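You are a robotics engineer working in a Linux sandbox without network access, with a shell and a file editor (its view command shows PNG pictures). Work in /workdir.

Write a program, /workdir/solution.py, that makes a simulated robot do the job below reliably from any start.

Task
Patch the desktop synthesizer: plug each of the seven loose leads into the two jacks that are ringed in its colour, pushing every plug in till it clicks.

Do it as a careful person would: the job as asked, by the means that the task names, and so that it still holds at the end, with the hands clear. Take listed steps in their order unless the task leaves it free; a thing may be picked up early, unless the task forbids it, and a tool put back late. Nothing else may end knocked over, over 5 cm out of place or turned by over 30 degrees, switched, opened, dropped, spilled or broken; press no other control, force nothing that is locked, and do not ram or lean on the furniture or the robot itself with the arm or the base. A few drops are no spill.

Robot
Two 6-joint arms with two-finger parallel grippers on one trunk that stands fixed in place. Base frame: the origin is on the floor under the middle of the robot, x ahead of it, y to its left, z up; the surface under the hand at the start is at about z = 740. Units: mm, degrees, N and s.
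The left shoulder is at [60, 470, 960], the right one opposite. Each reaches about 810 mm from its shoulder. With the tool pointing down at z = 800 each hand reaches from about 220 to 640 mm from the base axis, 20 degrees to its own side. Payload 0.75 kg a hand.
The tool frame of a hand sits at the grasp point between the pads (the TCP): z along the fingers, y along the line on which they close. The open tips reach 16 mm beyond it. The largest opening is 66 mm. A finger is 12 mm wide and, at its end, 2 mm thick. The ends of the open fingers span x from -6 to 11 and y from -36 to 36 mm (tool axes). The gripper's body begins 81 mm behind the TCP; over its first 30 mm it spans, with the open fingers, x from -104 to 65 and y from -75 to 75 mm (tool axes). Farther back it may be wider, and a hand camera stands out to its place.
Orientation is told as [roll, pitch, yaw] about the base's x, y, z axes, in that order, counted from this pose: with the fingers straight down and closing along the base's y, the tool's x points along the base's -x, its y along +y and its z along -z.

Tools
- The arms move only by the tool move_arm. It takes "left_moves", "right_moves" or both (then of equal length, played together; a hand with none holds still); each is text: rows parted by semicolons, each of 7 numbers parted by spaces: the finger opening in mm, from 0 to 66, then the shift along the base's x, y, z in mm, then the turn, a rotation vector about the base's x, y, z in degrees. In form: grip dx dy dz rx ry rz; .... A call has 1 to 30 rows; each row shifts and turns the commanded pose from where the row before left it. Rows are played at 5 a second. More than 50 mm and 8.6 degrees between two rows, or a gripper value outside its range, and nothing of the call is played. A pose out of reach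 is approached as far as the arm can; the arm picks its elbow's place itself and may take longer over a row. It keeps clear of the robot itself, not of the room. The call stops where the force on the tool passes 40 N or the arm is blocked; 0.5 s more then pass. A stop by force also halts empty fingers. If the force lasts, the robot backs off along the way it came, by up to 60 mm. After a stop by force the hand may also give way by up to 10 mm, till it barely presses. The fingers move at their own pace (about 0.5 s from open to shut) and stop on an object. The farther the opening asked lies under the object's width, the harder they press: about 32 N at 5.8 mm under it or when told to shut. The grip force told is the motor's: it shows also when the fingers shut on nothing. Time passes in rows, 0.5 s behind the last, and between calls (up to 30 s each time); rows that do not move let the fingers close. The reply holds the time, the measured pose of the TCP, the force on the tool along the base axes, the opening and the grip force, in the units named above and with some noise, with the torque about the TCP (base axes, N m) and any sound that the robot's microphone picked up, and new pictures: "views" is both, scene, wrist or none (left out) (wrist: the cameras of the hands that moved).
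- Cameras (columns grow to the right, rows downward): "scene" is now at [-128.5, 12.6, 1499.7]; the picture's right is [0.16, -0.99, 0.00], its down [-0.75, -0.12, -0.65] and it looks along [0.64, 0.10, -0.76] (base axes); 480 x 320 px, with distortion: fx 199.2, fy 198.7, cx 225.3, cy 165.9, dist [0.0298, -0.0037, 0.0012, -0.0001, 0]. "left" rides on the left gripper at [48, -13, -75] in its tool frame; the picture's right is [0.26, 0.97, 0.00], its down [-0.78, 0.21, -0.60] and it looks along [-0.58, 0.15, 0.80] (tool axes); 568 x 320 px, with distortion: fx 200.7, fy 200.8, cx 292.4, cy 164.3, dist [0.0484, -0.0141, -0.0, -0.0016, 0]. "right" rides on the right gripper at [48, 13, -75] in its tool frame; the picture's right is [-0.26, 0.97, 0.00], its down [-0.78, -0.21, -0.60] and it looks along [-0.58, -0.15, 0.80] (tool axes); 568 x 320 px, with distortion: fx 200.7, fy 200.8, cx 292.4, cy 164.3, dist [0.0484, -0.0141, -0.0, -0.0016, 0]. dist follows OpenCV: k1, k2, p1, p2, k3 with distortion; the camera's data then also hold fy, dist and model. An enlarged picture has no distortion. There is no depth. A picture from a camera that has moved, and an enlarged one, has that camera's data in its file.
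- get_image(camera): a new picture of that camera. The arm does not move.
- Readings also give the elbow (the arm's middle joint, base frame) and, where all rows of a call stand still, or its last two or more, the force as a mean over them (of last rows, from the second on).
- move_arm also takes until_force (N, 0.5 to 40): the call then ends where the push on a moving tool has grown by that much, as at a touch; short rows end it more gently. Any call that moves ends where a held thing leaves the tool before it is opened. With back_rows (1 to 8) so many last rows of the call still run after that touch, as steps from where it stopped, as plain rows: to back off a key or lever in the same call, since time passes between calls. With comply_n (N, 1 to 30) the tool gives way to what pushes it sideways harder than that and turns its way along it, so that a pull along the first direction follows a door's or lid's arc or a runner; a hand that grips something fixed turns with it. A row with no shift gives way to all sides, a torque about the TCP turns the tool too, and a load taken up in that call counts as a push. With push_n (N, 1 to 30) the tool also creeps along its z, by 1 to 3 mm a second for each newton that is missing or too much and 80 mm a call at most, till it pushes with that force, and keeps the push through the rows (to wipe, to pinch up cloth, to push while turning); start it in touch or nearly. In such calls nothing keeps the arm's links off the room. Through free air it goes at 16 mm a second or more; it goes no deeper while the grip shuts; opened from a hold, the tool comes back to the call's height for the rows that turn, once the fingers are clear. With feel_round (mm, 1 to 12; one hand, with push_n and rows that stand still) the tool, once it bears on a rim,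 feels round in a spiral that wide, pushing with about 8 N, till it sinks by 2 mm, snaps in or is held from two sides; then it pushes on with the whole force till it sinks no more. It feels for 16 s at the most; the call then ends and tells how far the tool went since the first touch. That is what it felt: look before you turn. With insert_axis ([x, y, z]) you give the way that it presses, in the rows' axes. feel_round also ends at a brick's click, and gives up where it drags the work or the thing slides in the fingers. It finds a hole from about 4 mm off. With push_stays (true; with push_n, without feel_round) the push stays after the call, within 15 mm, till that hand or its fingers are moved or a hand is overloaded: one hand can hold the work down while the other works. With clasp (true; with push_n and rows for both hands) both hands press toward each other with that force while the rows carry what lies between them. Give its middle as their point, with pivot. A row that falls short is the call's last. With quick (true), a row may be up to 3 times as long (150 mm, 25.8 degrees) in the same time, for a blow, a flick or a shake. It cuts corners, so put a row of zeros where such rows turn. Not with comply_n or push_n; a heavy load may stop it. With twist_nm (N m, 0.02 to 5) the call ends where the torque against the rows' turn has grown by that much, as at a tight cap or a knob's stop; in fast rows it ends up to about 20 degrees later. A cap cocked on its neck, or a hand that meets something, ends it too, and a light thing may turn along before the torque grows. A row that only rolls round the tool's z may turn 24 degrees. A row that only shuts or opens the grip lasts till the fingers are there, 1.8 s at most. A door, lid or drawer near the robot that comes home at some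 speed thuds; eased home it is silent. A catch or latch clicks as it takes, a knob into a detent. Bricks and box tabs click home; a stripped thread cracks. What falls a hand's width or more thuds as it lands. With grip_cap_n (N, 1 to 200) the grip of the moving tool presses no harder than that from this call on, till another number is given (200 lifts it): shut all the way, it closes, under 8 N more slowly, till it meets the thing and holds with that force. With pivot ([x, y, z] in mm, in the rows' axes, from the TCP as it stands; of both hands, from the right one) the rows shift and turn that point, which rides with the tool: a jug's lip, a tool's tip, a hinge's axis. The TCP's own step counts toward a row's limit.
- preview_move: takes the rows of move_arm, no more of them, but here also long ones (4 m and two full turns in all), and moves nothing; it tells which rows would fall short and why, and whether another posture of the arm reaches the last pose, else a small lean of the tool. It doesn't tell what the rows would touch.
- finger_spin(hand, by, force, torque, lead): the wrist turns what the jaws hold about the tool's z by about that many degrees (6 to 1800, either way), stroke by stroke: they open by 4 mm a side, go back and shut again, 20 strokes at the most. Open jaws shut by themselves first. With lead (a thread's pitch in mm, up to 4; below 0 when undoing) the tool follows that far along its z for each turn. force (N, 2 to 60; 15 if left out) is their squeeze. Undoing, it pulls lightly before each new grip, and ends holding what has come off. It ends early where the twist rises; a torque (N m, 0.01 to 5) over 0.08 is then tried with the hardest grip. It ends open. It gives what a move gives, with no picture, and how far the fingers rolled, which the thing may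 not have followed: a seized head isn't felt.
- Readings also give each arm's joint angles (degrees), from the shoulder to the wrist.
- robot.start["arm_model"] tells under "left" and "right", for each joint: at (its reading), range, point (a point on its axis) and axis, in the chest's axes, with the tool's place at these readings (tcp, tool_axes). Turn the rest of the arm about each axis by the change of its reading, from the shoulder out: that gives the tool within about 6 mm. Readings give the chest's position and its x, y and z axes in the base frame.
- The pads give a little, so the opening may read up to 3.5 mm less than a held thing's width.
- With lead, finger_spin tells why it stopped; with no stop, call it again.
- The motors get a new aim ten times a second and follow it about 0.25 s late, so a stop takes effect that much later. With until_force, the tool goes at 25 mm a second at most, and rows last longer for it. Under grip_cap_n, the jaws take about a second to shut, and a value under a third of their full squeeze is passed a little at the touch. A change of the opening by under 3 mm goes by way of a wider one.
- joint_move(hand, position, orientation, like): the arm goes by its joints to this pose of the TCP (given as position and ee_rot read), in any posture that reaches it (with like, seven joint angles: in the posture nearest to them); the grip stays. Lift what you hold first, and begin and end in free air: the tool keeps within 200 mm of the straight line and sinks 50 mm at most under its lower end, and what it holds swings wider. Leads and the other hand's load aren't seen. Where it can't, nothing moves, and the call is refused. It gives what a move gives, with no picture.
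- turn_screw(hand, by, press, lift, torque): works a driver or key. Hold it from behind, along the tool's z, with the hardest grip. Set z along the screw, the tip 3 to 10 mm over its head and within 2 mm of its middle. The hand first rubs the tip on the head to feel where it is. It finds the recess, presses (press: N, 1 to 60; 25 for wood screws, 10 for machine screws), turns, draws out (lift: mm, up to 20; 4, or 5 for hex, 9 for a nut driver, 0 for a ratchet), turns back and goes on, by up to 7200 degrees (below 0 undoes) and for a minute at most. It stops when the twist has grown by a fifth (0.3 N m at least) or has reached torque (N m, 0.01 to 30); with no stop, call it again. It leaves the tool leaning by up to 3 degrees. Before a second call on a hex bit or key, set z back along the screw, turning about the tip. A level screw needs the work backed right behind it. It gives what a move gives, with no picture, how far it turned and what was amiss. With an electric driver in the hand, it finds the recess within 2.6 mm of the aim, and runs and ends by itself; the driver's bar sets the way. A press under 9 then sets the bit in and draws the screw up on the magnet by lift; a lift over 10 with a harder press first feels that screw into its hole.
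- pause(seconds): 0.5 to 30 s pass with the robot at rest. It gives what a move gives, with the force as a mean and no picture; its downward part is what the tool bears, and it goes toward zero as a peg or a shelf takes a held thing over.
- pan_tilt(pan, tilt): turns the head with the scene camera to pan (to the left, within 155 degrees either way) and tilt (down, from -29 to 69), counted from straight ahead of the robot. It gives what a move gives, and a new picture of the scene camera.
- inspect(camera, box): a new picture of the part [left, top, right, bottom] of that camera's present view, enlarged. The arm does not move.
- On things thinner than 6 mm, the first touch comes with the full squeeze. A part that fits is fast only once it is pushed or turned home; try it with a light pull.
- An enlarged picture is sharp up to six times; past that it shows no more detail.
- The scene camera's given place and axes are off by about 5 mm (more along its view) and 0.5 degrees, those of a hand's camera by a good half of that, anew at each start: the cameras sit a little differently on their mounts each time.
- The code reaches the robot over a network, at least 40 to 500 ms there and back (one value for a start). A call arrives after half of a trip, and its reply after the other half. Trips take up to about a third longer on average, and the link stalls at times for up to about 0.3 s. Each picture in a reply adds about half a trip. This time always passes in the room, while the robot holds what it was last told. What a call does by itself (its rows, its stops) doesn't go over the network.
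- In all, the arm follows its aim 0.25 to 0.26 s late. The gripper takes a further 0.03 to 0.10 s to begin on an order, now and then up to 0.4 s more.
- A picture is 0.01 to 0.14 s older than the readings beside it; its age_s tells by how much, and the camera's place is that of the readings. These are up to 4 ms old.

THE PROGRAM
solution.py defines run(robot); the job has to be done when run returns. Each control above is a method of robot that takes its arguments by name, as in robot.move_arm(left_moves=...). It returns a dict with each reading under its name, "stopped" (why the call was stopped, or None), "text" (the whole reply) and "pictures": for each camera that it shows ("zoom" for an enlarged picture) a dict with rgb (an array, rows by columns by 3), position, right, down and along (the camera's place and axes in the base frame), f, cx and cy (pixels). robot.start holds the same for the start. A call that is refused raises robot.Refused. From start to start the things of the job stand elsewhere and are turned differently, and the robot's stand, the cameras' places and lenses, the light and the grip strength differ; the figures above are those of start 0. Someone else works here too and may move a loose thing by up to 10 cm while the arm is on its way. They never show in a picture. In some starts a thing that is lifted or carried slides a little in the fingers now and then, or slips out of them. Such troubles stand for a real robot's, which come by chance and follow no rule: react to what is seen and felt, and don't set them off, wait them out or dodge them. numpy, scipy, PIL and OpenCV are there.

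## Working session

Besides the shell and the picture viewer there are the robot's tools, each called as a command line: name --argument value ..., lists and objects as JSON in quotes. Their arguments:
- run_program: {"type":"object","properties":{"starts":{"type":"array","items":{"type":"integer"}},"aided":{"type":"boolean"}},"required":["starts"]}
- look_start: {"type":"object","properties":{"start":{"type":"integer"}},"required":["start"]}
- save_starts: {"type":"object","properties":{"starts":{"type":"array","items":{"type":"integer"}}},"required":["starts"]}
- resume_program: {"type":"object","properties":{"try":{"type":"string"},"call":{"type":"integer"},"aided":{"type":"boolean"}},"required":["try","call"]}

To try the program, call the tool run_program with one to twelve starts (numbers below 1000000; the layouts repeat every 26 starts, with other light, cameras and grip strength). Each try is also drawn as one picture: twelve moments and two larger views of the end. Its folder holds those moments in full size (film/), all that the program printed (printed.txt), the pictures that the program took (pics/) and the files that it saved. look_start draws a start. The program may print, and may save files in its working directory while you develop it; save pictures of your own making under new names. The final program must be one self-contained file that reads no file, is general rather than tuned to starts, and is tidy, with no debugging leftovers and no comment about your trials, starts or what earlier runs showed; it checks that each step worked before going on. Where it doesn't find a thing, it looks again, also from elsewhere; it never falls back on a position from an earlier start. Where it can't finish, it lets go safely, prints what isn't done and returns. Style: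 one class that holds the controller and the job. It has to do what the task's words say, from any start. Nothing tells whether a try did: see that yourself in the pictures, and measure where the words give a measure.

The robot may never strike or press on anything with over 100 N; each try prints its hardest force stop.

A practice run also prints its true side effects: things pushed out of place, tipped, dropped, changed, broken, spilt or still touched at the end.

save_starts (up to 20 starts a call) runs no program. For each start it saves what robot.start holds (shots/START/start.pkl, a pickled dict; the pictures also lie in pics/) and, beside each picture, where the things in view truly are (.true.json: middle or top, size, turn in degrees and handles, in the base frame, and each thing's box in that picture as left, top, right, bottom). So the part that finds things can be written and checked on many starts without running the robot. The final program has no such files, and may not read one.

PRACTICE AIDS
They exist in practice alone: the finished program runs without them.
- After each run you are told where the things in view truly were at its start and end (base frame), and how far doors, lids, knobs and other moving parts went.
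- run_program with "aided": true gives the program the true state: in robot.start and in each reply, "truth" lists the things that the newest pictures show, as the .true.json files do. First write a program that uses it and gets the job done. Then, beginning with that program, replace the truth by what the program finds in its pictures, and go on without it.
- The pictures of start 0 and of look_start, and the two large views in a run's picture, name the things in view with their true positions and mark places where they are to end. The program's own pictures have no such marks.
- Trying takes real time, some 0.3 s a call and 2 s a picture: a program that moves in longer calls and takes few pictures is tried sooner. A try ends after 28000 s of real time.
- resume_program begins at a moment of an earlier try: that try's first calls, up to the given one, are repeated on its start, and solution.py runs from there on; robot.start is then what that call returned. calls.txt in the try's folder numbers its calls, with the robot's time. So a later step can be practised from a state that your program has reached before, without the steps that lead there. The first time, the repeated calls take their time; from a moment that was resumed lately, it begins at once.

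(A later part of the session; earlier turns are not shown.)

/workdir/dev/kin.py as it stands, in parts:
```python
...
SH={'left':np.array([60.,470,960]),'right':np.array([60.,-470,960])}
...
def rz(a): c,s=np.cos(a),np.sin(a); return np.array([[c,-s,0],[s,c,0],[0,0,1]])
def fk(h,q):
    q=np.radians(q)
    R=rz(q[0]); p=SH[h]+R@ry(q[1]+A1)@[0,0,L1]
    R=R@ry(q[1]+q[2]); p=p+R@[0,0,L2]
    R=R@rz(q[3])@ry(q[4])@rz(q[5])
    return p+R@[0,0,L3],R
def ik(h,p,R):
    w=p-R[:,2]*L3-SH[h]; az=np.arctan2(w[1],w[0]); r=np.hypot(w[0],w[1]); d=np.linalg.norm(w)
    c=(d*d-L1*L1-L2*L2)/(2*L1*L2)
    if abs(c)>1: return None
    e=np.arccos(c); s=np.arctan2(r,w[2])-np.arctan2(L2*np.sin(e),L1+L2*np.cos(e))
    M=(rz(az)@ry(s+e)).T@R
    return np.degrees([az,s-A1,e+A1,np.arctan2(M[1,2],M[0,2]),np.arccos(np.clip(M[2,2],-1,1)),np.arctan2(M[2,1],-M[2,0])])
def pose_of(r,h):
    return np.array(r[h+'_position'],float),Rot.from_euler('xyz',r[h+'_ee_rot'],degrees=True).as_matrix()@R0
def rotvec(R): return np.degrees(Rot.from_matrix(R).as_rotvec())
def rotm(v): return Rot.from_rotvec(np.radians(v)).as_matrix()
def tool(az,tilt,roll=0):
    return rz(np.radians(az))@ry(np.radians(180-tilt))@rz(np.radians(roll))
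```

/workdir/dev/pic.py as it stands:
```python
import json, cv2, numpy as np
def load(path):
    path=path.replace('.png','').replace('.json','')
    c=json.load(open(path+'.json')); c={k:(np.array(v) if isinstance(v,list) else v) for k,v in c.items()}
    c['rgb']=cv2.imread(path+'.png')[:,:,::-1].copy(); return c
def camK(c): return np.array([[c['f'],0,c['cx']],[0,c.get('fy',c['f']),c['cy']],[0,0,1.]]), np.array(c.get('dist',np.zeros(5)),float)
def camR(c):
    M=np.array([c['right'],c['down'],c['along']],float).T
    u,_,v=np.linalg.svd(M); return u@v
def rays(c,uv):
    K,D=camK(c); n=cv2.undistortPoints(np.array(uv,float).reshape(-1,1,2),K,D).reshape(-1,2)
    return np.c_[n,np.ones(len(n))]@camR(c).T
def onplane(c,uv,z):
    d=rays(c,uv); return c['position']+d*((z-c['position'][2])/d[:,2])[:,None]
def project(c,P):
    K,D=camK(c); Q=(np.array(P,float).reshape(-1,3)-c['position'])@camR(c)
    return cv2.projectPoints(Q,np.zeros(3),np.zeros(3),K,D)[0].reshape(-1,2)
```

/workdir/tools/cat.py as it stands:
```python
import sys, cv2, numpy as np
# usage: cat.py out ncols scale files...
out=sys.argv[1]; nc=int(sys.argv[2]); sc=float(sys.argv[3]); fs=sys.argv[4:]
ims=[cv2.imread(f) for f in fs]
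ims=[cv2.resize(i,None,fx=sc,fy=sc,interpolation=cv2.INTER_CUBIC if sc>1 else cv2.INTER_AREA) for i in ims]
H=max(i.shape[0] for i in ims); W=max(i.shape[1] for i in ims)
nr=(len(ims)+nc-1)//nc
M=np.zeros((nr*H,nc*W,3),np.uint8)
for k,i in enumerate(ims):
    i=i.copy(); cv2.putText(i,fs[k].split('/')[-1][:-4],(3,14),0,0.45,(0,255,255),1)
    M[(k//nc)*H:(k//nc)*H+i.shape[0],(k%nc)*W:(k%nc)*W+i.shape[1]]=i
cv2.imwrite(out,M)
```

```bash
cd /workdir; cat > dev/panel.py <<'E'
from scipy.optimize import least_squares
from scipy.ndimage import map_coordinates
HUES={'red':2,'orange':25,'yellow':48,'green':128,'blue':222,'purple':278}
JACKS=np.array([[-21+42*r,120-30*c,0.] for r in (0,1) for c in range(9)])
RINGS=['red','green',None,'blue',None,'green','purple',None,'white',None,'yellow','red','orange','yellow','blue','orange','purple','white']
def ramp(x,a,b): return np.clip((x-a)/(b-a),0,1)
def ring_maps(rgb):
    hsv=cv2.cvtColor(cv2.GaussianBlur(rgb,(0,0),0.7).astype(np.float32)/255,cv2.COLOR_RGB2HSV); H,S,V=hsv[...,0],hsv[...,1],hsv[...,2]
    M={}
    for k,h in HUES.items():
        w=10 if k in('red','orange','yellow') else 25
        M[k]=ramp(np.abs((H-h+180)%360-180),w*1.4,w*0.7)*ramp(S,0.3,0.45)*ramp(V,0.12,0.22)
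    M['white']=ramp(S,0.38,0.26)*ramp(V,0.3,0.42)
    M['dark']=ramp(V,0.3,0.22)*ramp(S,0.55,0.4)
    return M
def to_pix(c,Q):
    x=Q[...,0]/np.maximum(Q[...,2],1); y=Q[...,1]/np.maximum(Q[...,2],1)
    if 'dist' in c:
        k1,k2,p1,p2,k3=c['dist']; r=np.minimum(x*x+y*y,3.2); g=1+r*(k1+r*(k2+r*k3))
        x,y=x*g+2*p1*x*y+p2*(r+2*x*x),y*g+p1*(r+2*y*y)+2*p2*x*y
    return np.stack([c['cx']+c['f']*x,c['cy']+c.get('fy',c['f'])*y],-1)
def circ(r,n): a=np.arange(n)*2*np.pi/n; return np.c_[r*np.cos(a),r*np.sin(a),0*a]
def perturb(T,d,piv):
    R=Rot.from_rotvec(np.radians(d[...,3:])).as_matrix()
    return R@T[0], np.einsum('...ij,j->...i',R,T[1]-piv)+piv+d[...,:3]
def coarse(c,T,piv,smm,sdeg,rng=np.random.default_rng(0)):
    """T=(R,t): panel->camera."""
    M=ring_maps(c['rgb']); keys=list(M); A=np.stack([np.pad(M[k],1) for k in keys]); Hh,W=A.shape[1:]
    P=[];K=[];Wt=[]
    for j,k in zip(JACKS,RINGS):
        if k:
            P+=[j+circ(9,8),j+circ(14.3,8)]; K+=[keys.index(k)]*8+[keys.index('dark')]*8; Wt+=[1]*8+[0.3]*8
    P=np.vstack(P);K=np.array(K);Wt=np.array(Wt)
    sig=np.array([smm]*3+[sdeg]*3,float); mu=np.zeros(6); C=np.diag(sig**2)
    for it in range(10):
        d=rng.multivariate_normal(mu,C,3000 if it<2 else 800)
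        R,t=perturb(T,d,piv)
        uv=to_pix(c,np.einsum('nij,pj->npi',R,P,optimize=True)+t[:,None])
        u=np.clip(uv[...,0]+1.5,0,W-1).astype(int); v=np.clip(uv[...,1]+1.5,0,Hh-1).astype(int)
        s=A[K,v,u]@Wt-0.3*((d/sig)**2).sum(1)
        e=d[np.argsort(-s)[:60]]; mu=e.mean(0); C=np.cov(e.T)*1.5+np.diag((sig*0.02)**2)
    return perturb(T,mu,piv),s.max()
def edges(c,T,reach):
    M=ring_maps(c['rgb']); rgb=c['rgb'].astype(np.float32)**2.2 if 0 else c['rgb'].astype(np.float32)
    out=[]; n=circ(1,48); s=np.linspace(-reach-0.8,reach+0.8,41)
    for j,k in zip(JACKS,RINGS):
        if not k: continue
        P=j+n[:,None]*(12+s)[None,:,None]
        uv=to_pix(c,P@T[0].T+T[1]).astype(np.float32)
        ok=((uv>0)&(uv<np.array(rgb.shape[1::-1])-1)).all((1,2))
        get=lambda a: cv2.remap(a,uv[...,0],uv[...,1],cv2.INTER_LINEAR)
        a=get(M[k].astype(np.float32)); d=get(M['dark'].astype(np.float32)); v=get(rgb).max(2)
        g=cv2.GaussianBlur(v[:,:-1]-v[:,1:],(7,1),1.5)
        for i in np.flatnonzero(ok):
            m=int(np.argmax(g[i,4:-4]))+4
            if a[i,:m].max()<0.7 or d[i,m+1:].max()<0.7 or g[i,m]<=0: continue
            w=np.clip(g[i,m-4:m+5]-0.4*g[i,m],0,None); x=m+0.5+(w@np.arange(-4,5))/w.sum()
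            out.append((*(j+12*n[i]),*[np.interp(x,np.arange(41),uv[i,:,q]) for q in (0,1)],*n[i,:2]))
    return np.array(out).reshape(-1,7)
def refine(c,T,piv,smm=3,sdeg=2):
    sig=np.array([smm]*3+[sdeg]*3,float)
    for reach in (2.5,1.2):
        E=edges(c,T,reach)
        if len(E)<20: return T,0,9
        P=E[:,:3]; tan=np.c_[-E[:,6],E[:,5],0*E[:,5]]; nn=np.c_[E[:,5:7],0*E[:,5]]
        t=to_pix(c,(P+tan*.1)@T[0].T+T[1])-to_pix(c,P@T[0].T+T[1]); N=np.c_[t[:,1],-t[:,0]]/np.linalg.norm(t,axis=1)[:,None]
        def f(d):
            R,tt=perturb(T,d[:6],piv)
            return np.r_[((to_pix(c,(P+nn*d[6])@R.T+tt)-E[:,3:5])*N).sum(1),0.3*d[:6]/sig,d[6]]
        o=least_squares(f,np.zeros(7),loss='cauchy',f_scale=0.5); T=perturb(T,o.x[:6],piv); r=np.abs(o.fun[:-7])
    return T,int((r<1).sum()),np.median(r),o.x[6]
def cam_from_panel(c,Rp,tp):
    Rc=camR(c); return Rc.T@Rp,Rc.T@(tp-c['position'])
def draw(c,T,sc=2):
    im=cv2.resize(c['rgb'][:,:,::-1],None,fx=sc,fy=sc,interpolation=cv2.INTER_CUBIC)
    for j in JACKS:
        for r in (12,2):
            uv=to_pix(c,(j+circ(r,24))@T[0].T+T[1])
            for p in uv: cv2.circle(im,tuple(((p+.5)*sc-.5).round().astype(int).tolist()),1,(255,255,0),-1)
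    return im
E
cat > tmp/an.py <<'E'
exec(open('dev/kin.py').read()); exec(open('dev/pic.py').read()); exec(open('dev/panel.py').read())
np.set_printoptions(precision=2,suppress=True,linewidth=200)
Rp=rz(np.radians(7.1)); tp=np.array([441,-14,786.])
ims=[]
for f in ['004_start0/pics/003_zoom','005_start0/pics/004_left','005_start0/pics/009_zoom','005_start0/pics/045_left','005_start0/pics/048_left','005_start0/pics/000_left','005_start0/pics/000_right']:
    c=load('runs/'+f); T=cam_from_panel(c,Rp,tp); piv=np.array([0,0,90.]) if '003' not in f else T[1]
    t=time.time()
    T1,s=coarse(c,T,piv,6,3); T2,*q=refine(c,T1,piv)
    Rc=camR(c); print(f,round(s),np.array(q),'panel',Rc@T2[1]+c['position'],rotvec(Rc@T2[0]),'cam in panel',-T2[0].T@T2[1],round(time.time()-t,2))
    ims.append(cv2.resize(draw(c,T2),(800,450)))
cv2.imwrite('tmp/a.png',np.vstack([np.hstack(ims[1:3]),np.hstack(ims[4:6])]))
E
python3 tmp/an.py
```

```text
004_start0/pics/003_zoom 144 [634.     0.1   -0.16] panel [439.18 -13.74 788.27] [-0.4  -0.18  6.8 ] cam in panel [-561.28   75.92  710.58] 0.21
005_start0/pics/004_left 113 [406.     0.14  -0.1 ] panel [434.15  -5.62 780.59] [-1.02  2.73  6.05] cam in panel [-79.75  19.98 158.36] 0.18
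005_start0/pics/009_zoom 100 [420.     0.09  -0.09] panel [434.21  -5.43 780.56] [-0.95  2.69  6.07] cam in panel [-79.82  19.73 158.41] 0.13
005_start0/pics/045_left 102 [377.     0.12  -0.1 ] panel [434.2   -5.66 780.67] [-1.03  2.58  6.07] cam in panel [-81.43  18.34 157.76] 0.16
005_start0/pics/048_left 138 [487.     0.15  -0.11] panel [431.27  -7.07 780.88] [-1.06  2.55  5.55] cam in panel [-80.94  17.71 214.7 ] 0.17
005_start0/pics/000_left 93 [236.     0.15  -0.05] panel [422.88 -12.25 779.  ] [-1.19  2.17  5.85] cam in panel [-143.14  145.07  322.56] 0.17
005_start0/pics/000_right 104 [297.     0.12  -0.15] panel [445.72   5.83 786.78] [ 2.17 -1.63  7.33] cam in panel [-134.78 -154.24  284.13] 0.17
```

View /workdir/tmp/a.png

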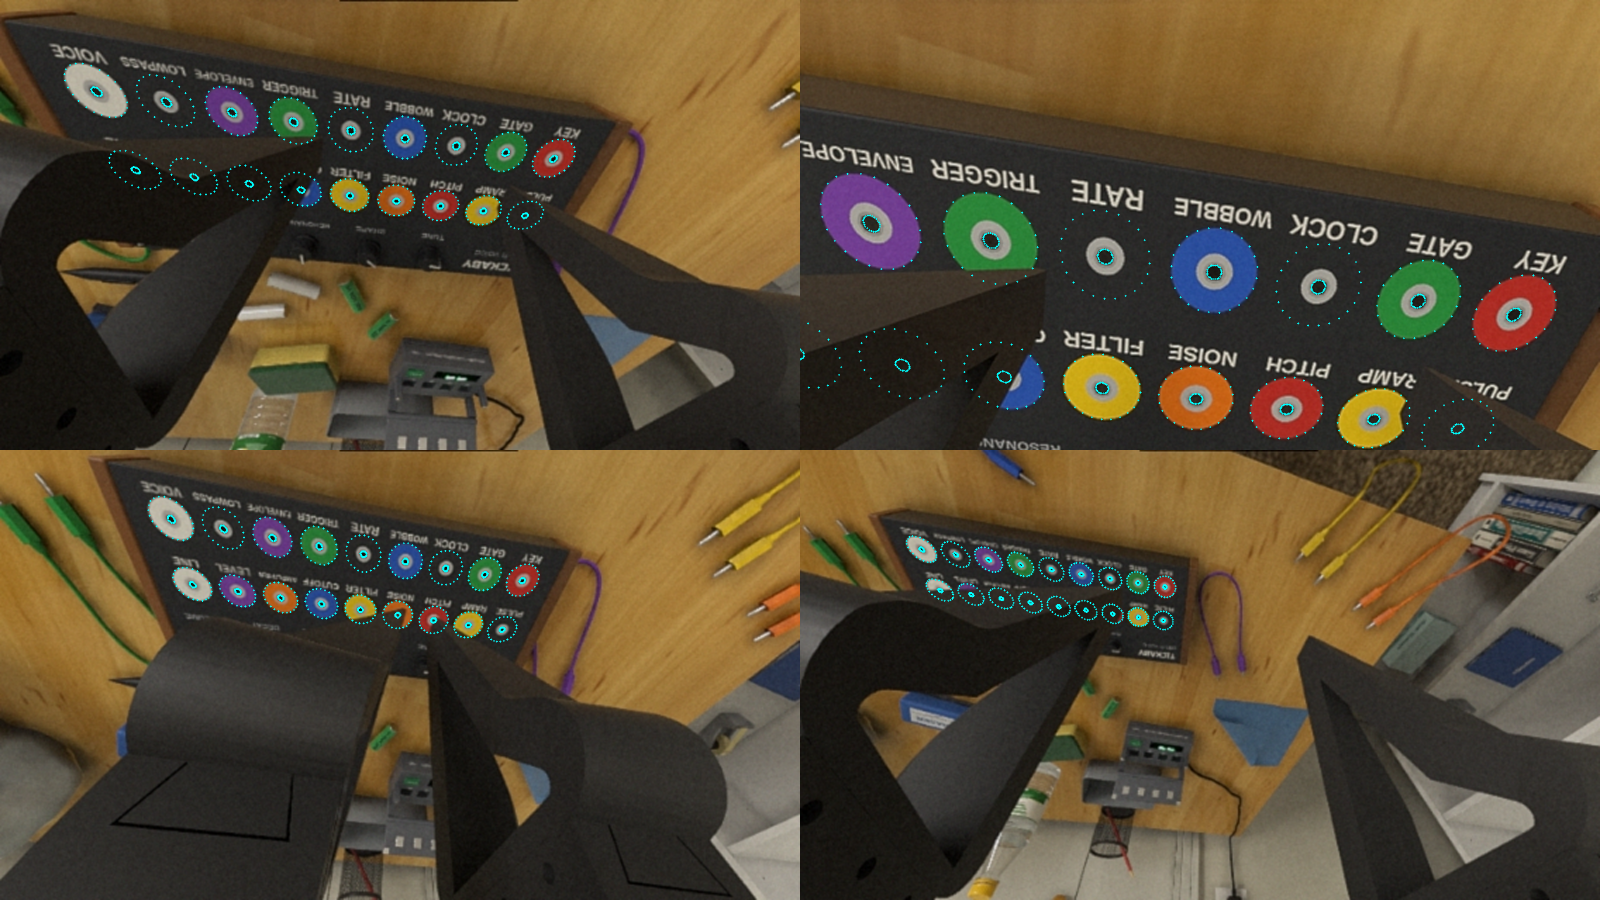

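```bash
cd /workdir; cat > dev/base.py <<'E'
import sys
np.set_printoptions(precision=2,suppress=True,linewidth=200)
def wrap(a): return (np.asarray(a)+180)%360-180
def ik_near(h,p,R,q):
    a=ik(h,np.array(p,float),R)
    if a is None: return None
    b=a.copy(); b[3]+=180; b[4]*=-1; b[5]+=180
    c=[q+wrap(x-q) for x in (a,b)]
    return min(c,key=lambda x:np.abs(x-q).sum())
class Base:
    LAG=np.array([0.28,0.62,0.36,0.15,0.12,0.12])
    def __init__(s,robot):
        sys.stdout=open('out.txt','w',buffering=1)
        s.robot=robot; s.r=dict(robot.start); s.lag={}; s.grip={}; s.log=[]
        for h in SH:
            s.lag[h]=np.zeros(6); s.grip[h]=66 if s.r[h+'_finger_gap']>60 else (0 if s.r[h+'_grip_force']>5 else s.r[h+'_finger_gap'])
    def q(s,h):
        j=np.array(s.r[h+'_joint angles'])[[0,1,3,4,5,6]]*([-1,1,1,-1,1,-1] if h=='left' else 1)
        k=ik_near(h,*s.pose(h),j)
        return j if k is None or np.abs(k-j).max()>0.6 else j+np.clip(k-j,-0.05,0.05)
    def pose(s,h): return pose_of(s.r,h)
    def call(s,name,**kw):
        s.r=r=getattr(s.robot,name)(**kw); s.log.append((name,kw,{k:v for k,v in r.items() if k!='pictures'}))
        if r['stopped']: print('STOP',r['stopped'])
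        return r
    def follow(s,h,qs,grip=None,**kw):
        if grip is not None: s.grip[h]=grip
        while len(qs):
            q0=s.q(h); lag=s.lag[h].copy(); prev=fk(h,q0+lag); last=q0.copy(); rows=[]; moved=np.zeros(6,bool)
            while len(qs) and len(rows)<30:
                q=qs[0]; d=q-last; m=np.abs(d)>0.05; l2=np.where(m,np.sign(d)*s.LAG,lag)
                p,R=fk(h,q+l2); dp=p-prev[0]; v=rotvec(R@prev[1].T)
                n=int(np.ceil(max(np.linalg.norm(dp)/49,np.linalg.norm(v)/8.5,1e-9)))
                if len(rows)+n>30: break
                rows+=['%.1f %.4f %.4f %.4f %.4f %.4f %.4f'%(s.grip[h],*dp/n,*v/n)]*n
                prev=(p,R); last=np.where(m,q,last); lag=l2; moved|=m; qs=qs[1:]; qc=q+l2
            k=dict(kw) if not len(qs) else {a:b for a,b in kw.items() if a!='views'}
            r=s.call('move_arm',**{h+'_moves':';'.join(rows)},**k)
            s.lag[h]=np.where(np.abs(s.q(h)-q0)>0.15,lag,np.clip(qc-s.q(h),-s.LAG,s.LAG))
            if r['stopped']: s.lag[h]*=0; break
        return r
    def line(s,h,p,R=None,mm=30,deg=7):
        q=s.q(h); p0,Ra=fk(h,q); R=Ra if R is None else R; p=np.array(p,float); v=rotvec(R@Ra.T)
        n=max(1,int(np.ceil(max(np.linalg.norm(p-p0)/mm,np.linalg.norm(v)/deg)))); out=[]
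        for k in range(1,n+1):
            q=ik_near(h,p0+(p-p0)*k/n,rotm(v*k/n)@Ra,q); out.append(q)
        return out
    def jline(s,h,q,mm=35,deg=7):
        q0=s.q(h); n=max(1,int(np.abs(q-q0).max()/10))
        while True:
            Q=[q0+(q-q0)*k/n for k in range(n+1)]; P=[fk(h,x) for x in Q]
            if all(np.linalg.norm(a[0]-b[0])<mm and np.linalg.norm(rotvec(a[1]@b[1].T))<deg for a,b in zip(P,P[1:])): return Q[1:]
            n+=1
    def go(s,h,p,R=None,grip=None,mm=30,n=1,**kw):
        R=s.pose(h)[1] if R is None else R
        for i in range(n):
            r=s.follow(h,s.line(h,p,R,mm),grip,**(kw if i==n-1 else {}))
            print('  go',s.pose(h)[0]-p,rotvec(s.pose(h)[1]@R.T))
        return r
    def hold(s,h,grip,n=3,**kw):
        s.grip[h]=grip; return s.call('move_arm',**{h+'_moves':';'.join(['%.1f 0 0 0 0 0 0'%grip]*n)},**kw)
    def show(s,h,tag=''):
        r=s.r; print(tag,r['time'],r[h+'_position'],r[h+'_ee_rot'],'F',r[h+'_ft_force'],'g',r[h+'_finger_gap'],r[h+'_grip_force'],s.q(h).round(1),[l for l in r['text'].split('\n') if not l.startswith(('left','right','time','chest','head'))])
    def zoom(s,cam,P,w):
        c=s.robot.get_image(camera=cam)['pictures'][cam]
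        u,v=project(c,P)[0]; H,W=c['rgb'].shape[:2]; hh=w*H/W
        u=np.clip(u,w,W-w); v=np.clip(v,hh,H-hh)
        return s.robot.inspect(camera=cam,box=[int(u-w),int(v-hh),int(u+w),int(v+hh)])['pictures']['zoom']
    def save(s): pickle.dump(s.log,open('log.pkl','wb'))
E
cat > mk.sh <<'E'
#!/bin/bash
cd /workdir; cat dev/kin.py dev/pic.py dev/panel.py dev/base.py "$@" > solution.py
E
cat > dev/e3.py <<'E'
def run(robot):
    b=Base(robot); h='left'
    R=tool(26,40,180); G=np.array([511.9,254,745])
    T=G-R@[4,0,13]
    b.go(h,T+[0,0,22],R,n=2); b.show(h)
    b.go(h,T+[0,0,8],R,mm=8,views='wrist'); b.show(h)
    for dz in (3,0,-3,-6):
        b.go(h,T+[0,0,dz],R,views='wrist'); b.show(h)
    b.hold(h,0,3,views='wrist'); b.show(h)
    b.go(h,T+[0,0,80],R,views='wrist'); b.show(h)
    b.zoom('left',b.pose(h)[0]+b.pose(h)[1]@[4,0,13],80)
    b.go(h,[420,250,900],R); b.show(h)
    q=ik(h,np.array([420,200,900]),tool(-10,50,0)); print(q)
    b.follow(h,b.jline(h,q),views='wrist'); b.show(h)
    b.zoom('scene',[420,200,850],60)
    b.go(h,[420,200,1100],views='wrist'); b.show(h)
    b.zoom('scene',[420,200,950],80)
    b.save()
E
./mk.sh dev/e3.py
cat > last.sh <<'E'
#!/bin/bash
ls -d /workdir/runs/* | tail -1
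E
chmod +x last.sh
```

```text
(no output)
```

resume_program --try "007_start0" --call 9

```text
start 0: the program ran to its end; ended at 37 s after 18 calls; force stops 0; side effects: voice purple a is still touched; picture: runs/010_start0/film.png
truly, at the start (base frame, mm): red jack plug middle [489.0, -483.0, 745.0], turned -162.0 degrees; red jack plug middle [479.0, -442.0, 745.0], turned -123.0 degrees; yellow bay lead middle [266.0, 320.0, 727.0]; yellow jack plug middle [347.0, 301.0, 745.0], turned -32.0 degrees; yellow jack plug middle [330.0, 264.0, 745.0], turned 157.0 degrees; green bay lead middle [554.0, -202.0, 743.0]; green jack plug middle [482.0, -256.0, 745.0], turned -172.0 degrees; green jack plug middle [466.0, -219.0, 745.0], turned -166.0 degrees; blue bay lead middle [296.0, -128.0, 744.0]; blue jack plug middle [310.0, -40.0, 745.0], turned 30.0 degrees; blue jack plug middle [347.0, -54.0, 745.0], turned 44.0 degrees; purple bay lead middle [440.0, 190.0, 743.0]; purple jack plug middle [510.0, 245.0, 745.0], turned 2.0 degrees; purple jack plug middle [527.0, 209.0, 745.0], turned 14.0 degrees; orange bay lead middle [300.0, 429.0, 749.0]; orange jack plug middle [386.0, 405.0, 745.0], turned -62.0 degrees
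truly, at the end (base frame, mm): red bay lead middle [565.0, -430.0, 743.0]; red jack plug middle [489.0, -483.0, 745.0], turned -162.0 degrees; red jack plug middle [479.0, -442.0, 745.0], turned -123.0 degrees; yellow bay lead middle [266.0, 320.0, 727.0]; yellow jack plug middle [347.0, 301.0, 745.0], turned -32.0 degrees; yellow jack plug middle [330.0, 264.0, 745.0], turned 157.0 degrees; green bay lead middle [554.0, -202.0, 743.0]; green jack plug middle [482.0, -256.0, 745.0], turned -172.0 degrees; blue bay lead middle [296.0, -128.0, 744.0]; blue jack plug middle [310.0, -40.0, 745.0], turned 30.0 degrees; blue jack plug middle [347.0, -54.0, 745.0], turned 44.0 degrees; purple bay lead middle [451.0, 177.0, 1020.0]; purple jack plug middle [428.0, 189.0, 1091.0], turned -11.0 degrees; purple jack plug middle [487.0, 189.0, 870.0], turned 143.0 degrees; orange bay lead middle [300.0, 429.0, 749.0]; orange jack plug middle [386.0, 405.0, 745.0], turned -62.0 degrees
```

```bash
cd /workdir; L=$(./last.sh); cat $L/out.txt; P=$L/pics;  python3 tools/cat.py tmp/a.png 3 0.9 $(ls $P/*left.png $P/*zoom.png | sort | tail -n 12)
```

```text
  go [-1.54  5.51 -6.39] [1.06 0.62 0.33]
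  go [-1.14 -0.89 -1.19] [-0.   0.   0.4]
 18.5 [500.5, 248.1, 773.2] [0.0, 40.0, -153.6] F [0.6, 0.5, -4.4] g 25.2 0.0 [-40.6  39.1 100.8  63.   41.6  63.4] []
  go [0.36 0.21 0.41] [-0.21 -0.1   0.21]
 19.6 [502.0, 249.2, 760.8] [0.3, 40.0, -153.6] F [-4.1, 3.2, 4.2] g 25.2 0.1 [-40.3  40.8 100.6  64.9  40.5  61.2] []
  go [0.46 0.21 0.91] [ 0.07  0.03 -0.14]
 20.5 [502.1, 249.2, 756.3] [-0.1, 40.0, -154.2] F [-4.0, 4.9, 3.7] g 25.2 0.0 [-40.3  41.5 100.5  65.4  40.4  60.8] []
  go [ 0.66 -0.69  0.51] [-0.18  0.02 -0.33]
 21.4 [502.3, 248.3, 752.9] [0.2, 39.9, -154.2] F [-3.0, 3.4, 4.2] g 25.2 0.1 [-40.3  41.9 100.4  66.   39.8  60.2] []
  go [ 0.56 -0.89  3.01] [-0.12 -0.28 -0.09]
 22.3 [502.2, 248.1, 752.4] [0.3, 40.2, -153.9] F [-5.0, 4.0, 7.7] g 25.5 1.1 [-40.4  42.1 100.4  66.6  40.1  59.4] []
  go [ 0.86 -1.09  5.71] [ 0.1  -0.73  0.11]
 23.2 [502.5, 247.9, 752.1] [0.3, 40.7, -153.7] F [-11.6, 4.5, 17.2] g 25.9 2.6 [-40.6  42.4 100.2  67.   40.5  58.8] []
 24.7 [502.8, 251.2, 751.7] [0.0, 40.8, -153.2] F [-12.2, 6.4, 16.3] g 10.5 31.8 [-40.4  42.4 100.2  66.8  41.   58.6] []
  go [ -2.34   0.01 -10.89] [-0.13  1.16  0.02]
 26.2 [499.3, 249.0, 821.5] [-0.5, 38.9, -154.3] F [0.6, -1.1, -5.7] g 10.5 32.2 [-40.3  32.1 101.1  55.5  44.5  73.5] []
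  go [ 1.  -1.9  2.2] [ 0.06 -0.3  -0.56]
 28.1 [421.0, 248.1, 902.2] [0.1, 40.3, -154.5] F [4.9, -4.4, -2.7] g 10.5 32.5 [-48.6  14.1 113.2  51.3  52.8  73.6] []
[ -49.31   10.42  125.62   87.69   29.06 -115.11]
 33.6 [421.2, 199.8, 901.6] [1.3, -48.6, -10.0] F [4.5, -5.4, -3.3] g 10.5 31.6 [ -49.4   10.6  124.    81.2   30.  -108.8] []
  go [ 0.6 -2.4 -2.6] [0.   0.41 0.13]
 36.1 [420.6, 197.6, 1097.4] [1.2, -48.2, -9.8] F [0.7, -0.4, -4.3] g 10.5 32.0 [-49.7  -5.3 101.8  39.5  51.1 -56.8] []
```

View /workdir/tmp/a.png

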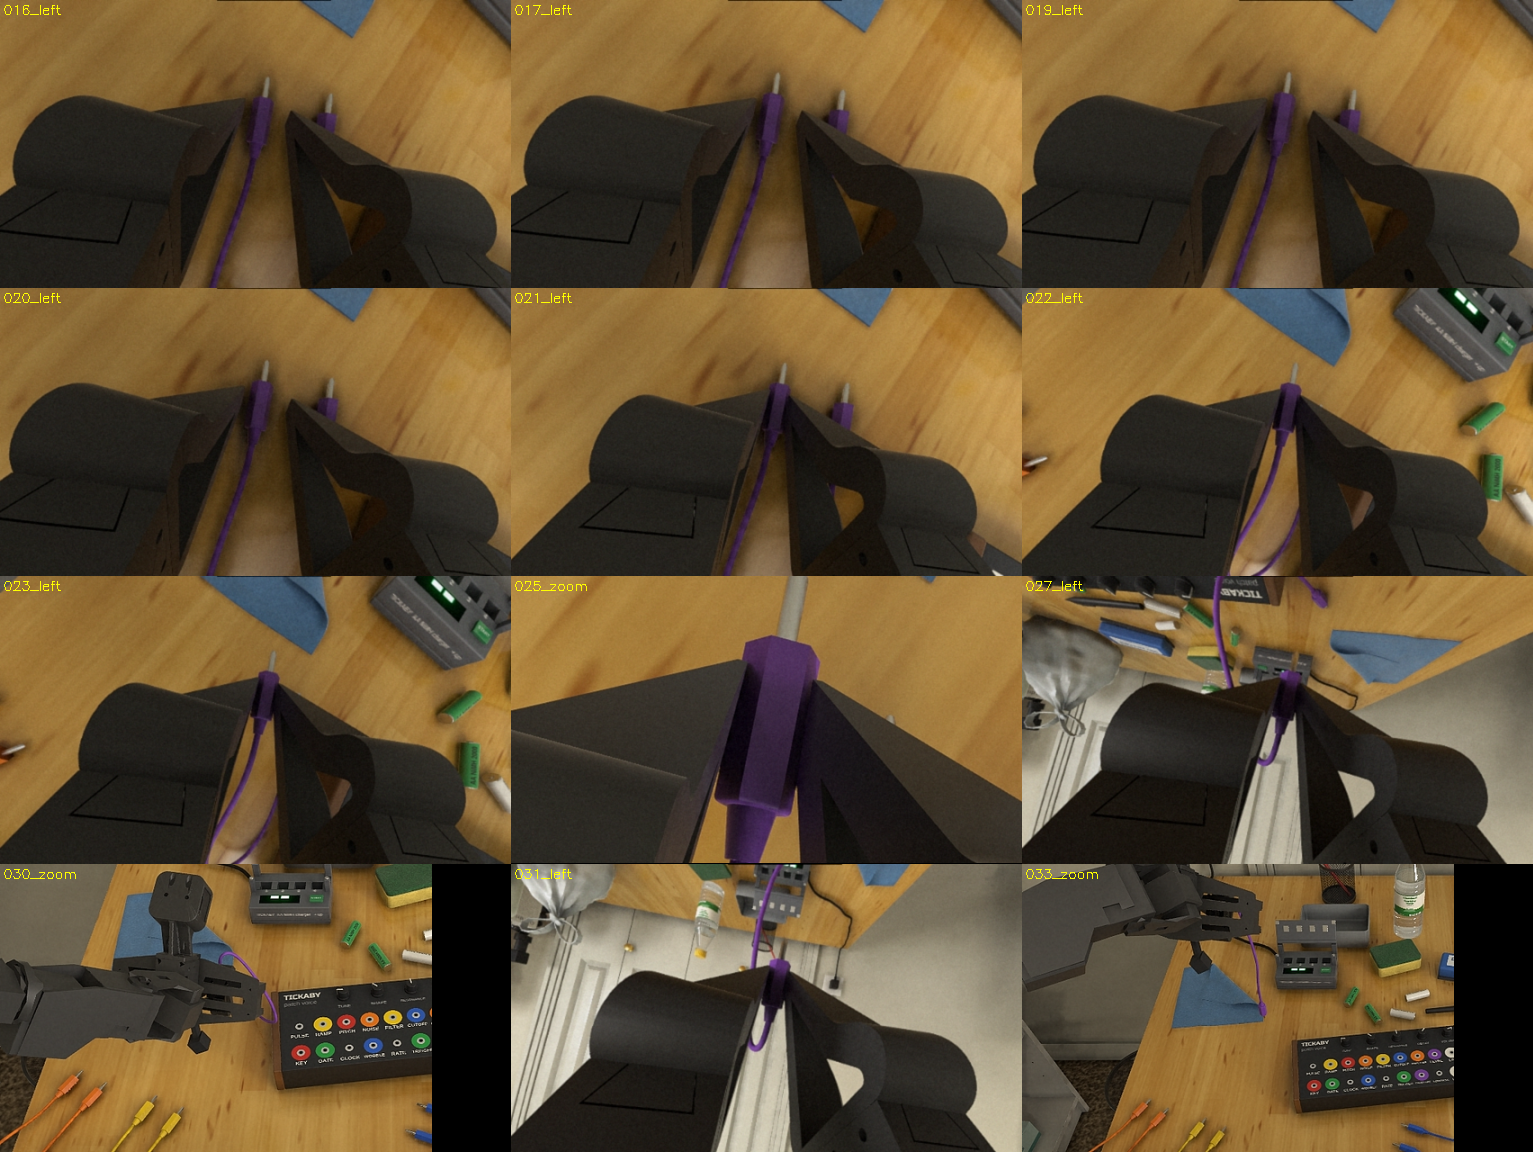

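```bash
cd /workdir; L=$(./last.sh); ls $L/film; cat $L/calls.txt | tr '\n' ';'; python3 -c "
import cv2;print(cv2.imread('$L/film.png').shape)"
```

```text
00_15s.png
01_16s.png
02_16s.png
03_21s.png
04_26s.png
05_26s.png
06_34s.png
07_34s.png
08_34s.png
09_36s.png
10_36s.png
11_37s.png
1 1.2 s pan_tilt;2 2.9 s move_arm;3 4.7 s move_arm;4 10.6 s move_arm;5 12.0 s move_arm;6 13.6 s move_arm;7 14.4 s move_arm;8 15.3 s move_arm;9 16.1 s move_arm;10 17.7 s move_arm;11 18.5 s move_arm;12 19.6 s move_arm;13 20.5 s move_arm;14 21.4 s move_arm;15 22.3 s move_arm;16 23.2 s move_arm;17 24.7 s move_arm;18 26.2 s move_arm;19 26.4 s get_image;20 26.6 s inspect;21 28.1 s move_arm;22 33.6 s move_arm;23 33.8 s get_image;24 34.0 s inspect;25 36.1 s move_arm;26 36.3 s get_image;27 36.5 s inspect;(1000, 1280, 3)
```

View /workdir/runs/010_start0/film.png

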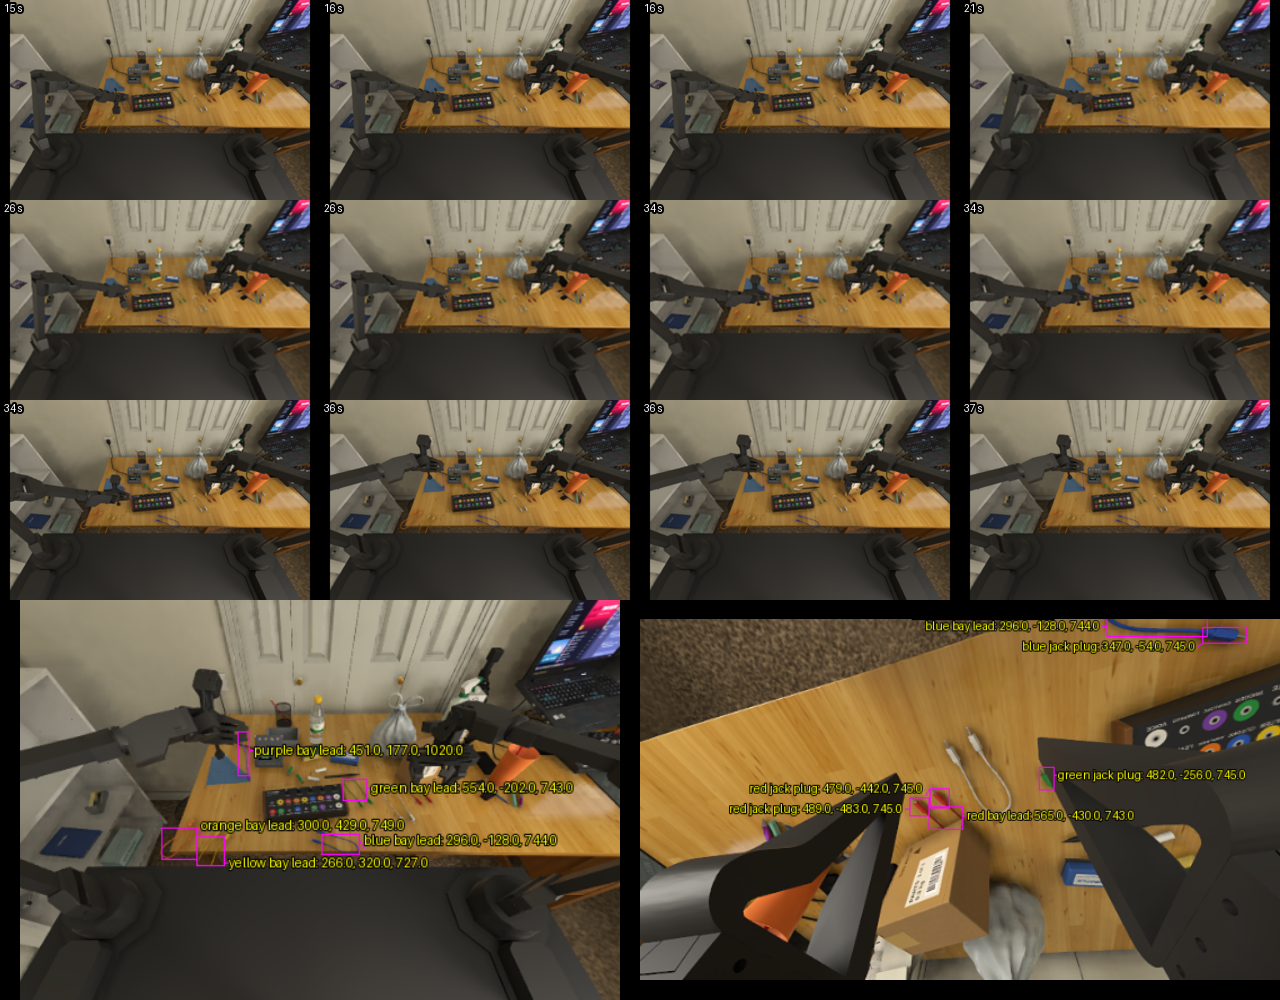

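```bash
cd /workdir; cat >> dev/base.py <<'E'
def look_pose(target,az,elev,dist):
    d=tool(az,90-elev)[:,2]; R=tool(az,90-elev-12,0)
    return np.array(target)-d*dist-R@[48,0,-75],R
PANEL0=(rz(np.radians(6.8)),np.array([436,-12,783.]))
def track(c,panel=PANEL0):
    T=cam_from_panel(c,*panel); piv=np.array([0,0,90.])
    T1,s=coarse(c,T,piv,6,3); T2,*q=refine(c,T1,piv); Rc=camR(c)
    print('  track',round(s),np.array(q),'panel',Rc@T2[1]+c['position'],rotvec(Rc@T2[0]))
    return T2,(Rc@T2[0],Rc@T2[1]+c['position'])
E
cat > dev/e5.py <<'E'
def run(robot):
    b=Base(robot); h='left'
    J=PANEL0[1]+PANEL0[0]@JACKS[16]; print(J)
    p,R=look_pose(J+[0,0,40],65,25,280); q=ik('right',p,R); print(p,q)
    b.follow('right',b.jline('right',q))
    R=tool(-25,48,0); print(ik(h,J+[0,0,60],R))
    b.go(h,[330,60,1100],R); b.hold(h,0,5)
    b.go(h,[330,20,950],R); 
    b.call('get_image',camera='right'); b.hold(h,0,1)
    b.go(h,J+[-15,6,80],R,n=2,views='both'); b.show(h)
    track(b.r['pictures']['left'])
    b.zoom('right',J+[0,0,60],100)
    b.zoom('scene',J+[-60,0,0],60)
    b.go(h,J+[-15,6,45],R,n=2,views='both'); b.show(h)
    track(b.r['pictures']['left'])
    robot.inspect(camera='left',box=[180,20,410,150])
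    b.zoom('right',J+[0,0,25],60)
    b.save()
E
./mk.sh dev/e5.py
```

```text
(no output)
```

resume_program --try "010_start0" --call 25

```text
start 0: the program ran to its end; ended at 54 s after 17 calls; force stops 0; side effects: voice purple a is still touched; picture: runs/011_start0/film.png
truly, at the start (base frame, mm): red jack plug middle [489.0, -483.0, 745.0], turned -162.0 degrees; red jack plug middle [479.0, -442.0, 745.0], turned -123.0 degrees; yellow bay lead middle [266.0, 320.0, 727.0]; yellow jack plug middle [347.0, 301.0, 745.0], turned -32.0 degrees; yellow jack plug middle [330.0, 264.0, 745.0], turned 157.0 degrees; green bay lead middle [554.0, -202.0, 743.0]; green jack plug middle [482.0, -256.0, 745.0], turned -172.0 degrees; green jack plug middle [466.0, -219.0, 745.0], turned -166.0 degrees; blue bay lead middle [296.0, -128.0, 744.0]; blue jack plug middle [310.0, -40.0, 745.0], turned 30.0 degrees; blue jack plug middle [347.0, -54.0, 745.0], turned 44.0 degrees; purple bay lead middle [440.0, 190.0, 743.0]; purple jack plug middle [510.0, 245.0, 745.0], turned 2.0 degrees; purple jack plug middle [527.0, 209.0, 745.0], turned 14.0 degrees; orange bay lead middle [300.0, 429.0, 749.0]; orange jack plug middle [386.0, 405.0, 745.0], turned -62.0 degrees
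truly, at the end (base frame, mm): red bay lead middle [565.0, -430.0, 743.0]; red jack plug middle [489.0, -483.0, 745.0], turned -162.0 degrees; red jack plug middle [479.0, -442.0, 745.0], turned -123.0 degrees; yellow bay lead middle [266.0, 320.0, 727.0]; yellow jack plug middle [330.0, 264.0, 745.0], turned 157.0 degrees; green bay lead middle [554.0, -202.0, 743.0]; green jack plug middle [482.0, -256.0, 745.0], turned -172.0 degrees; green jack plug middle [466.0, -219.0, 745.0], turned -166.0 degrees; blue bay lead middle [296.0, -128.0, 744.0]; purple bay lead middle [407.0, -107.0, 785.0]; purple jack plug middle [454.0, -106.0, 820.0], turned -28.0 degrees; orange bay lead middle [300.0, 429.0, 749.0]; white bay lead middle [485.0, -352.0, 743.0]; desktop decay knob middle [516.0, -73.0, 788.0], turned to 170.0 degrees (shut 0.0, open 270.0); desktop volume knob middle [522.0, -117.0, 788.0], turned to 210.0 degrees (shut 0.0, open 270.0); desktop resonance knob middle [511.0, -28.0, 788.0], turned to 130.0 degrees (shut 0.0, open 270.0)
truly, parts that move: desktop volume knob turns from 0 (shut) to 270 (open) degrees: 210 at the start, 210 to 210 on the way, 210 at the end; desktop shape knob turns from 0 (shut) to 270 (open) degrees: 90 at the start, 90 to 90 on the way, 90 at the end; desktop tune knob turns from 0 (shut) to 270 (open) degrees: 50 at the start, 50 to 50 on the way, 50 at the end; desktop resonance knob turns from 0 (shut) to 270 (open) degrees: 130 at the start, 130 to 130 on the way, 130 at the end; desktop decay knob turns from 0 (shut) to 270 (open) degrees: 170 at the start, 170 to 170 on the way, 170 at the end
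```

```bash
cd /workdir; L=$(./last.sh); cat $L/out.txt; P=$L/pics;  python3 tools/cat.py tmp/a.png 3 0.9 $(ls $P/*left.png $P/*right.png $P/*zoom.png | sort | tail -n 9)
```

```text
[467.51 -98.88 783.  ]
[ 397.78 -248.4   934.53] [  15.91    0.46  132.6    82.19   37.53 -114.98]
[-61.66  59.04  47.76  43.45  40.18 -62.37]
  go [-0.8 -1.7  4.5] [-0.59 -0.17  0.08]
  go [-0.6  2.9  1.9] [ 0.04 -0.24 -0.35]
  go [  0.19   3.28 -12.  ] [0.53 0.19 0.24]
  go [-1.11 -2.22 -3.2 ] [0.   0.33 0.25]
 50.0 [451.4, -95.1, 859.8] [-0.2, -47.7, -24.6] F [0.0, 1.4, -3.7] g 10.5 31.7 [-62.9  54.6  53.   44.4  40.6 -64.6] []
  track 41 [177.     0.11  -0.12] panel [443.47   3.49 777.34] [0.58 1.43 7.86]
  go [-1.31  1.58  4.7 ] [-0.31 -0.19 -0.02]
  go [0.59 0.28 0.4 ] [0.04 0.09 0.  ]
 53.0 [453.1, -92.6, 828.4] [0.0, -47.9, -25.0] F [-6.7, 11.3, 3.3] g 10.5 31.8 [-62.6  57.   54.8  48.2  37.4 -68.9] []
  track 64 [282.     0.11  -0.08] panel [445.21   3.71 777.38] [0.62 1.41 8.13]
```

View /workdir/tmp/a.png

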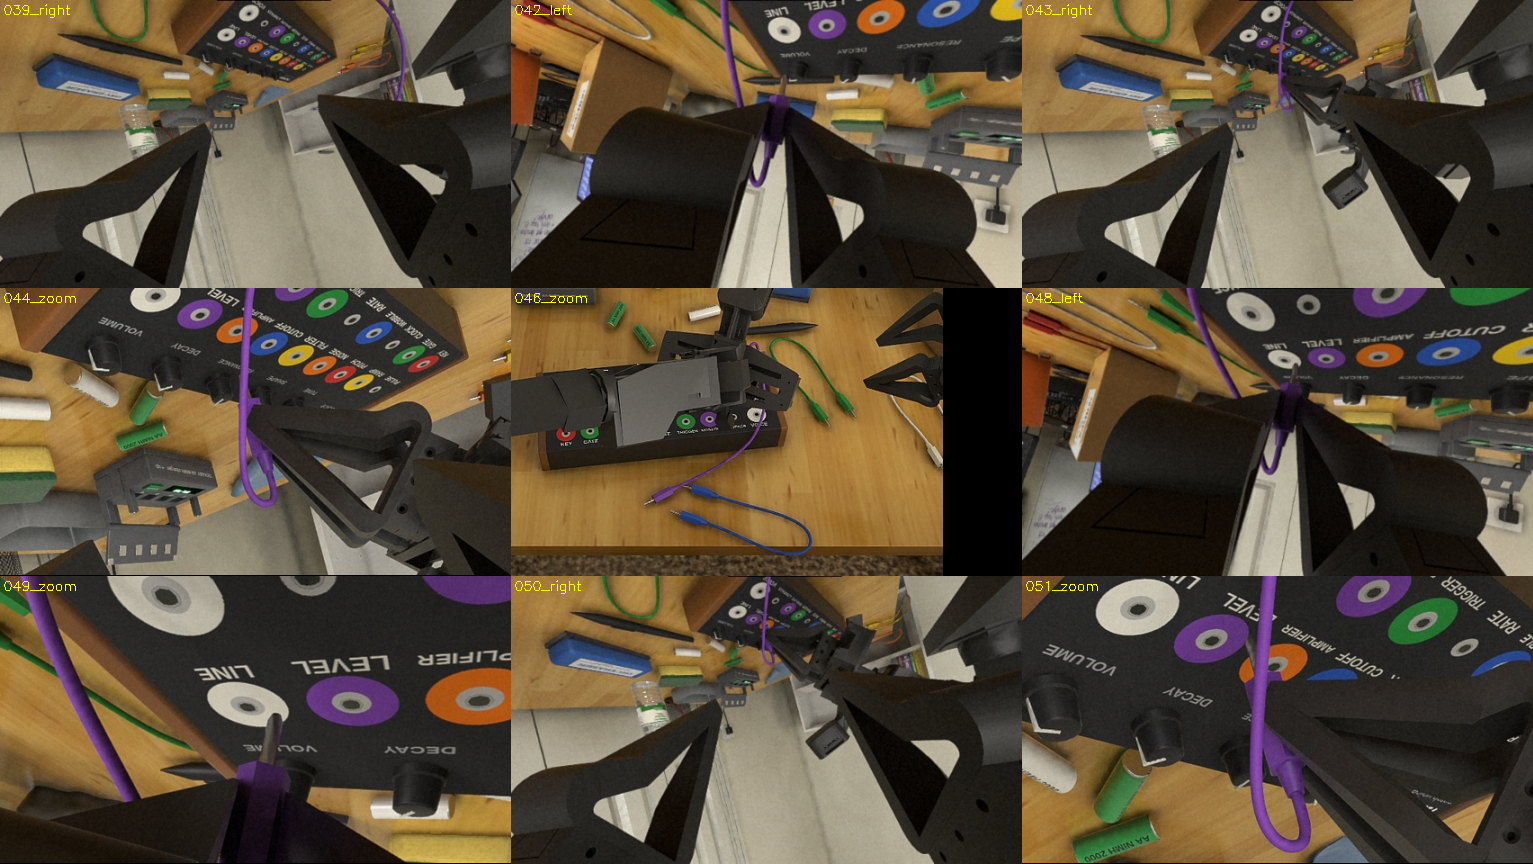

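```bash
cd /workdir; P=runs/011_start0/pics; cat runs/011_start0/calls.txt | tail -8 | tr '\n' ';'; python3 - <<'E'
import cv2,numpy as np
P='runs/011_start0/pics/'
a=cv2.imread(P+'049_zoom.png'); b=cv2.imread(P+'051_zoom.png')
g=lambda x:(255*(x/255.)**0.6).astype(np.uint8)
a=cv2.resize(g(a[100:320,220:400]),None,fx=4,fy=4,interpolation=cv2.INTER_CUBIC); b=cv2.resize(g(b[30:250,170:350]),None,fx=4,fy=4,interpolation=cv2.INTER_CUBIC)
cv2.imwrite('tmp/a.png',np.hstack([a,b]))
E
```

```text
35 50.7 s inspect;36 50.9 s get_image;37 51.1 s inspect;38 52.2 s move_arm;39 53.0 s move_arm;40 53.4 s inspect;41 53.6 s get_image;42 53.8 s inspect;Traceback (most recent call last):
  File "<stdin>", line 6, in <module>
    return _nx.concatenate(arrs, 1, dtype=dtype, casting=casting)
           ~~~~~~~~~~~~~~~^^^^^^^^^^^^^^^^^^^^^^^^^^^^^^^^^^^^^^^
ValueError: all the input array dimensions except for the concatenation axis must match exactly, but along dimension 0, the array at index 0 has size 876 and the array at index 1 has size 880
```

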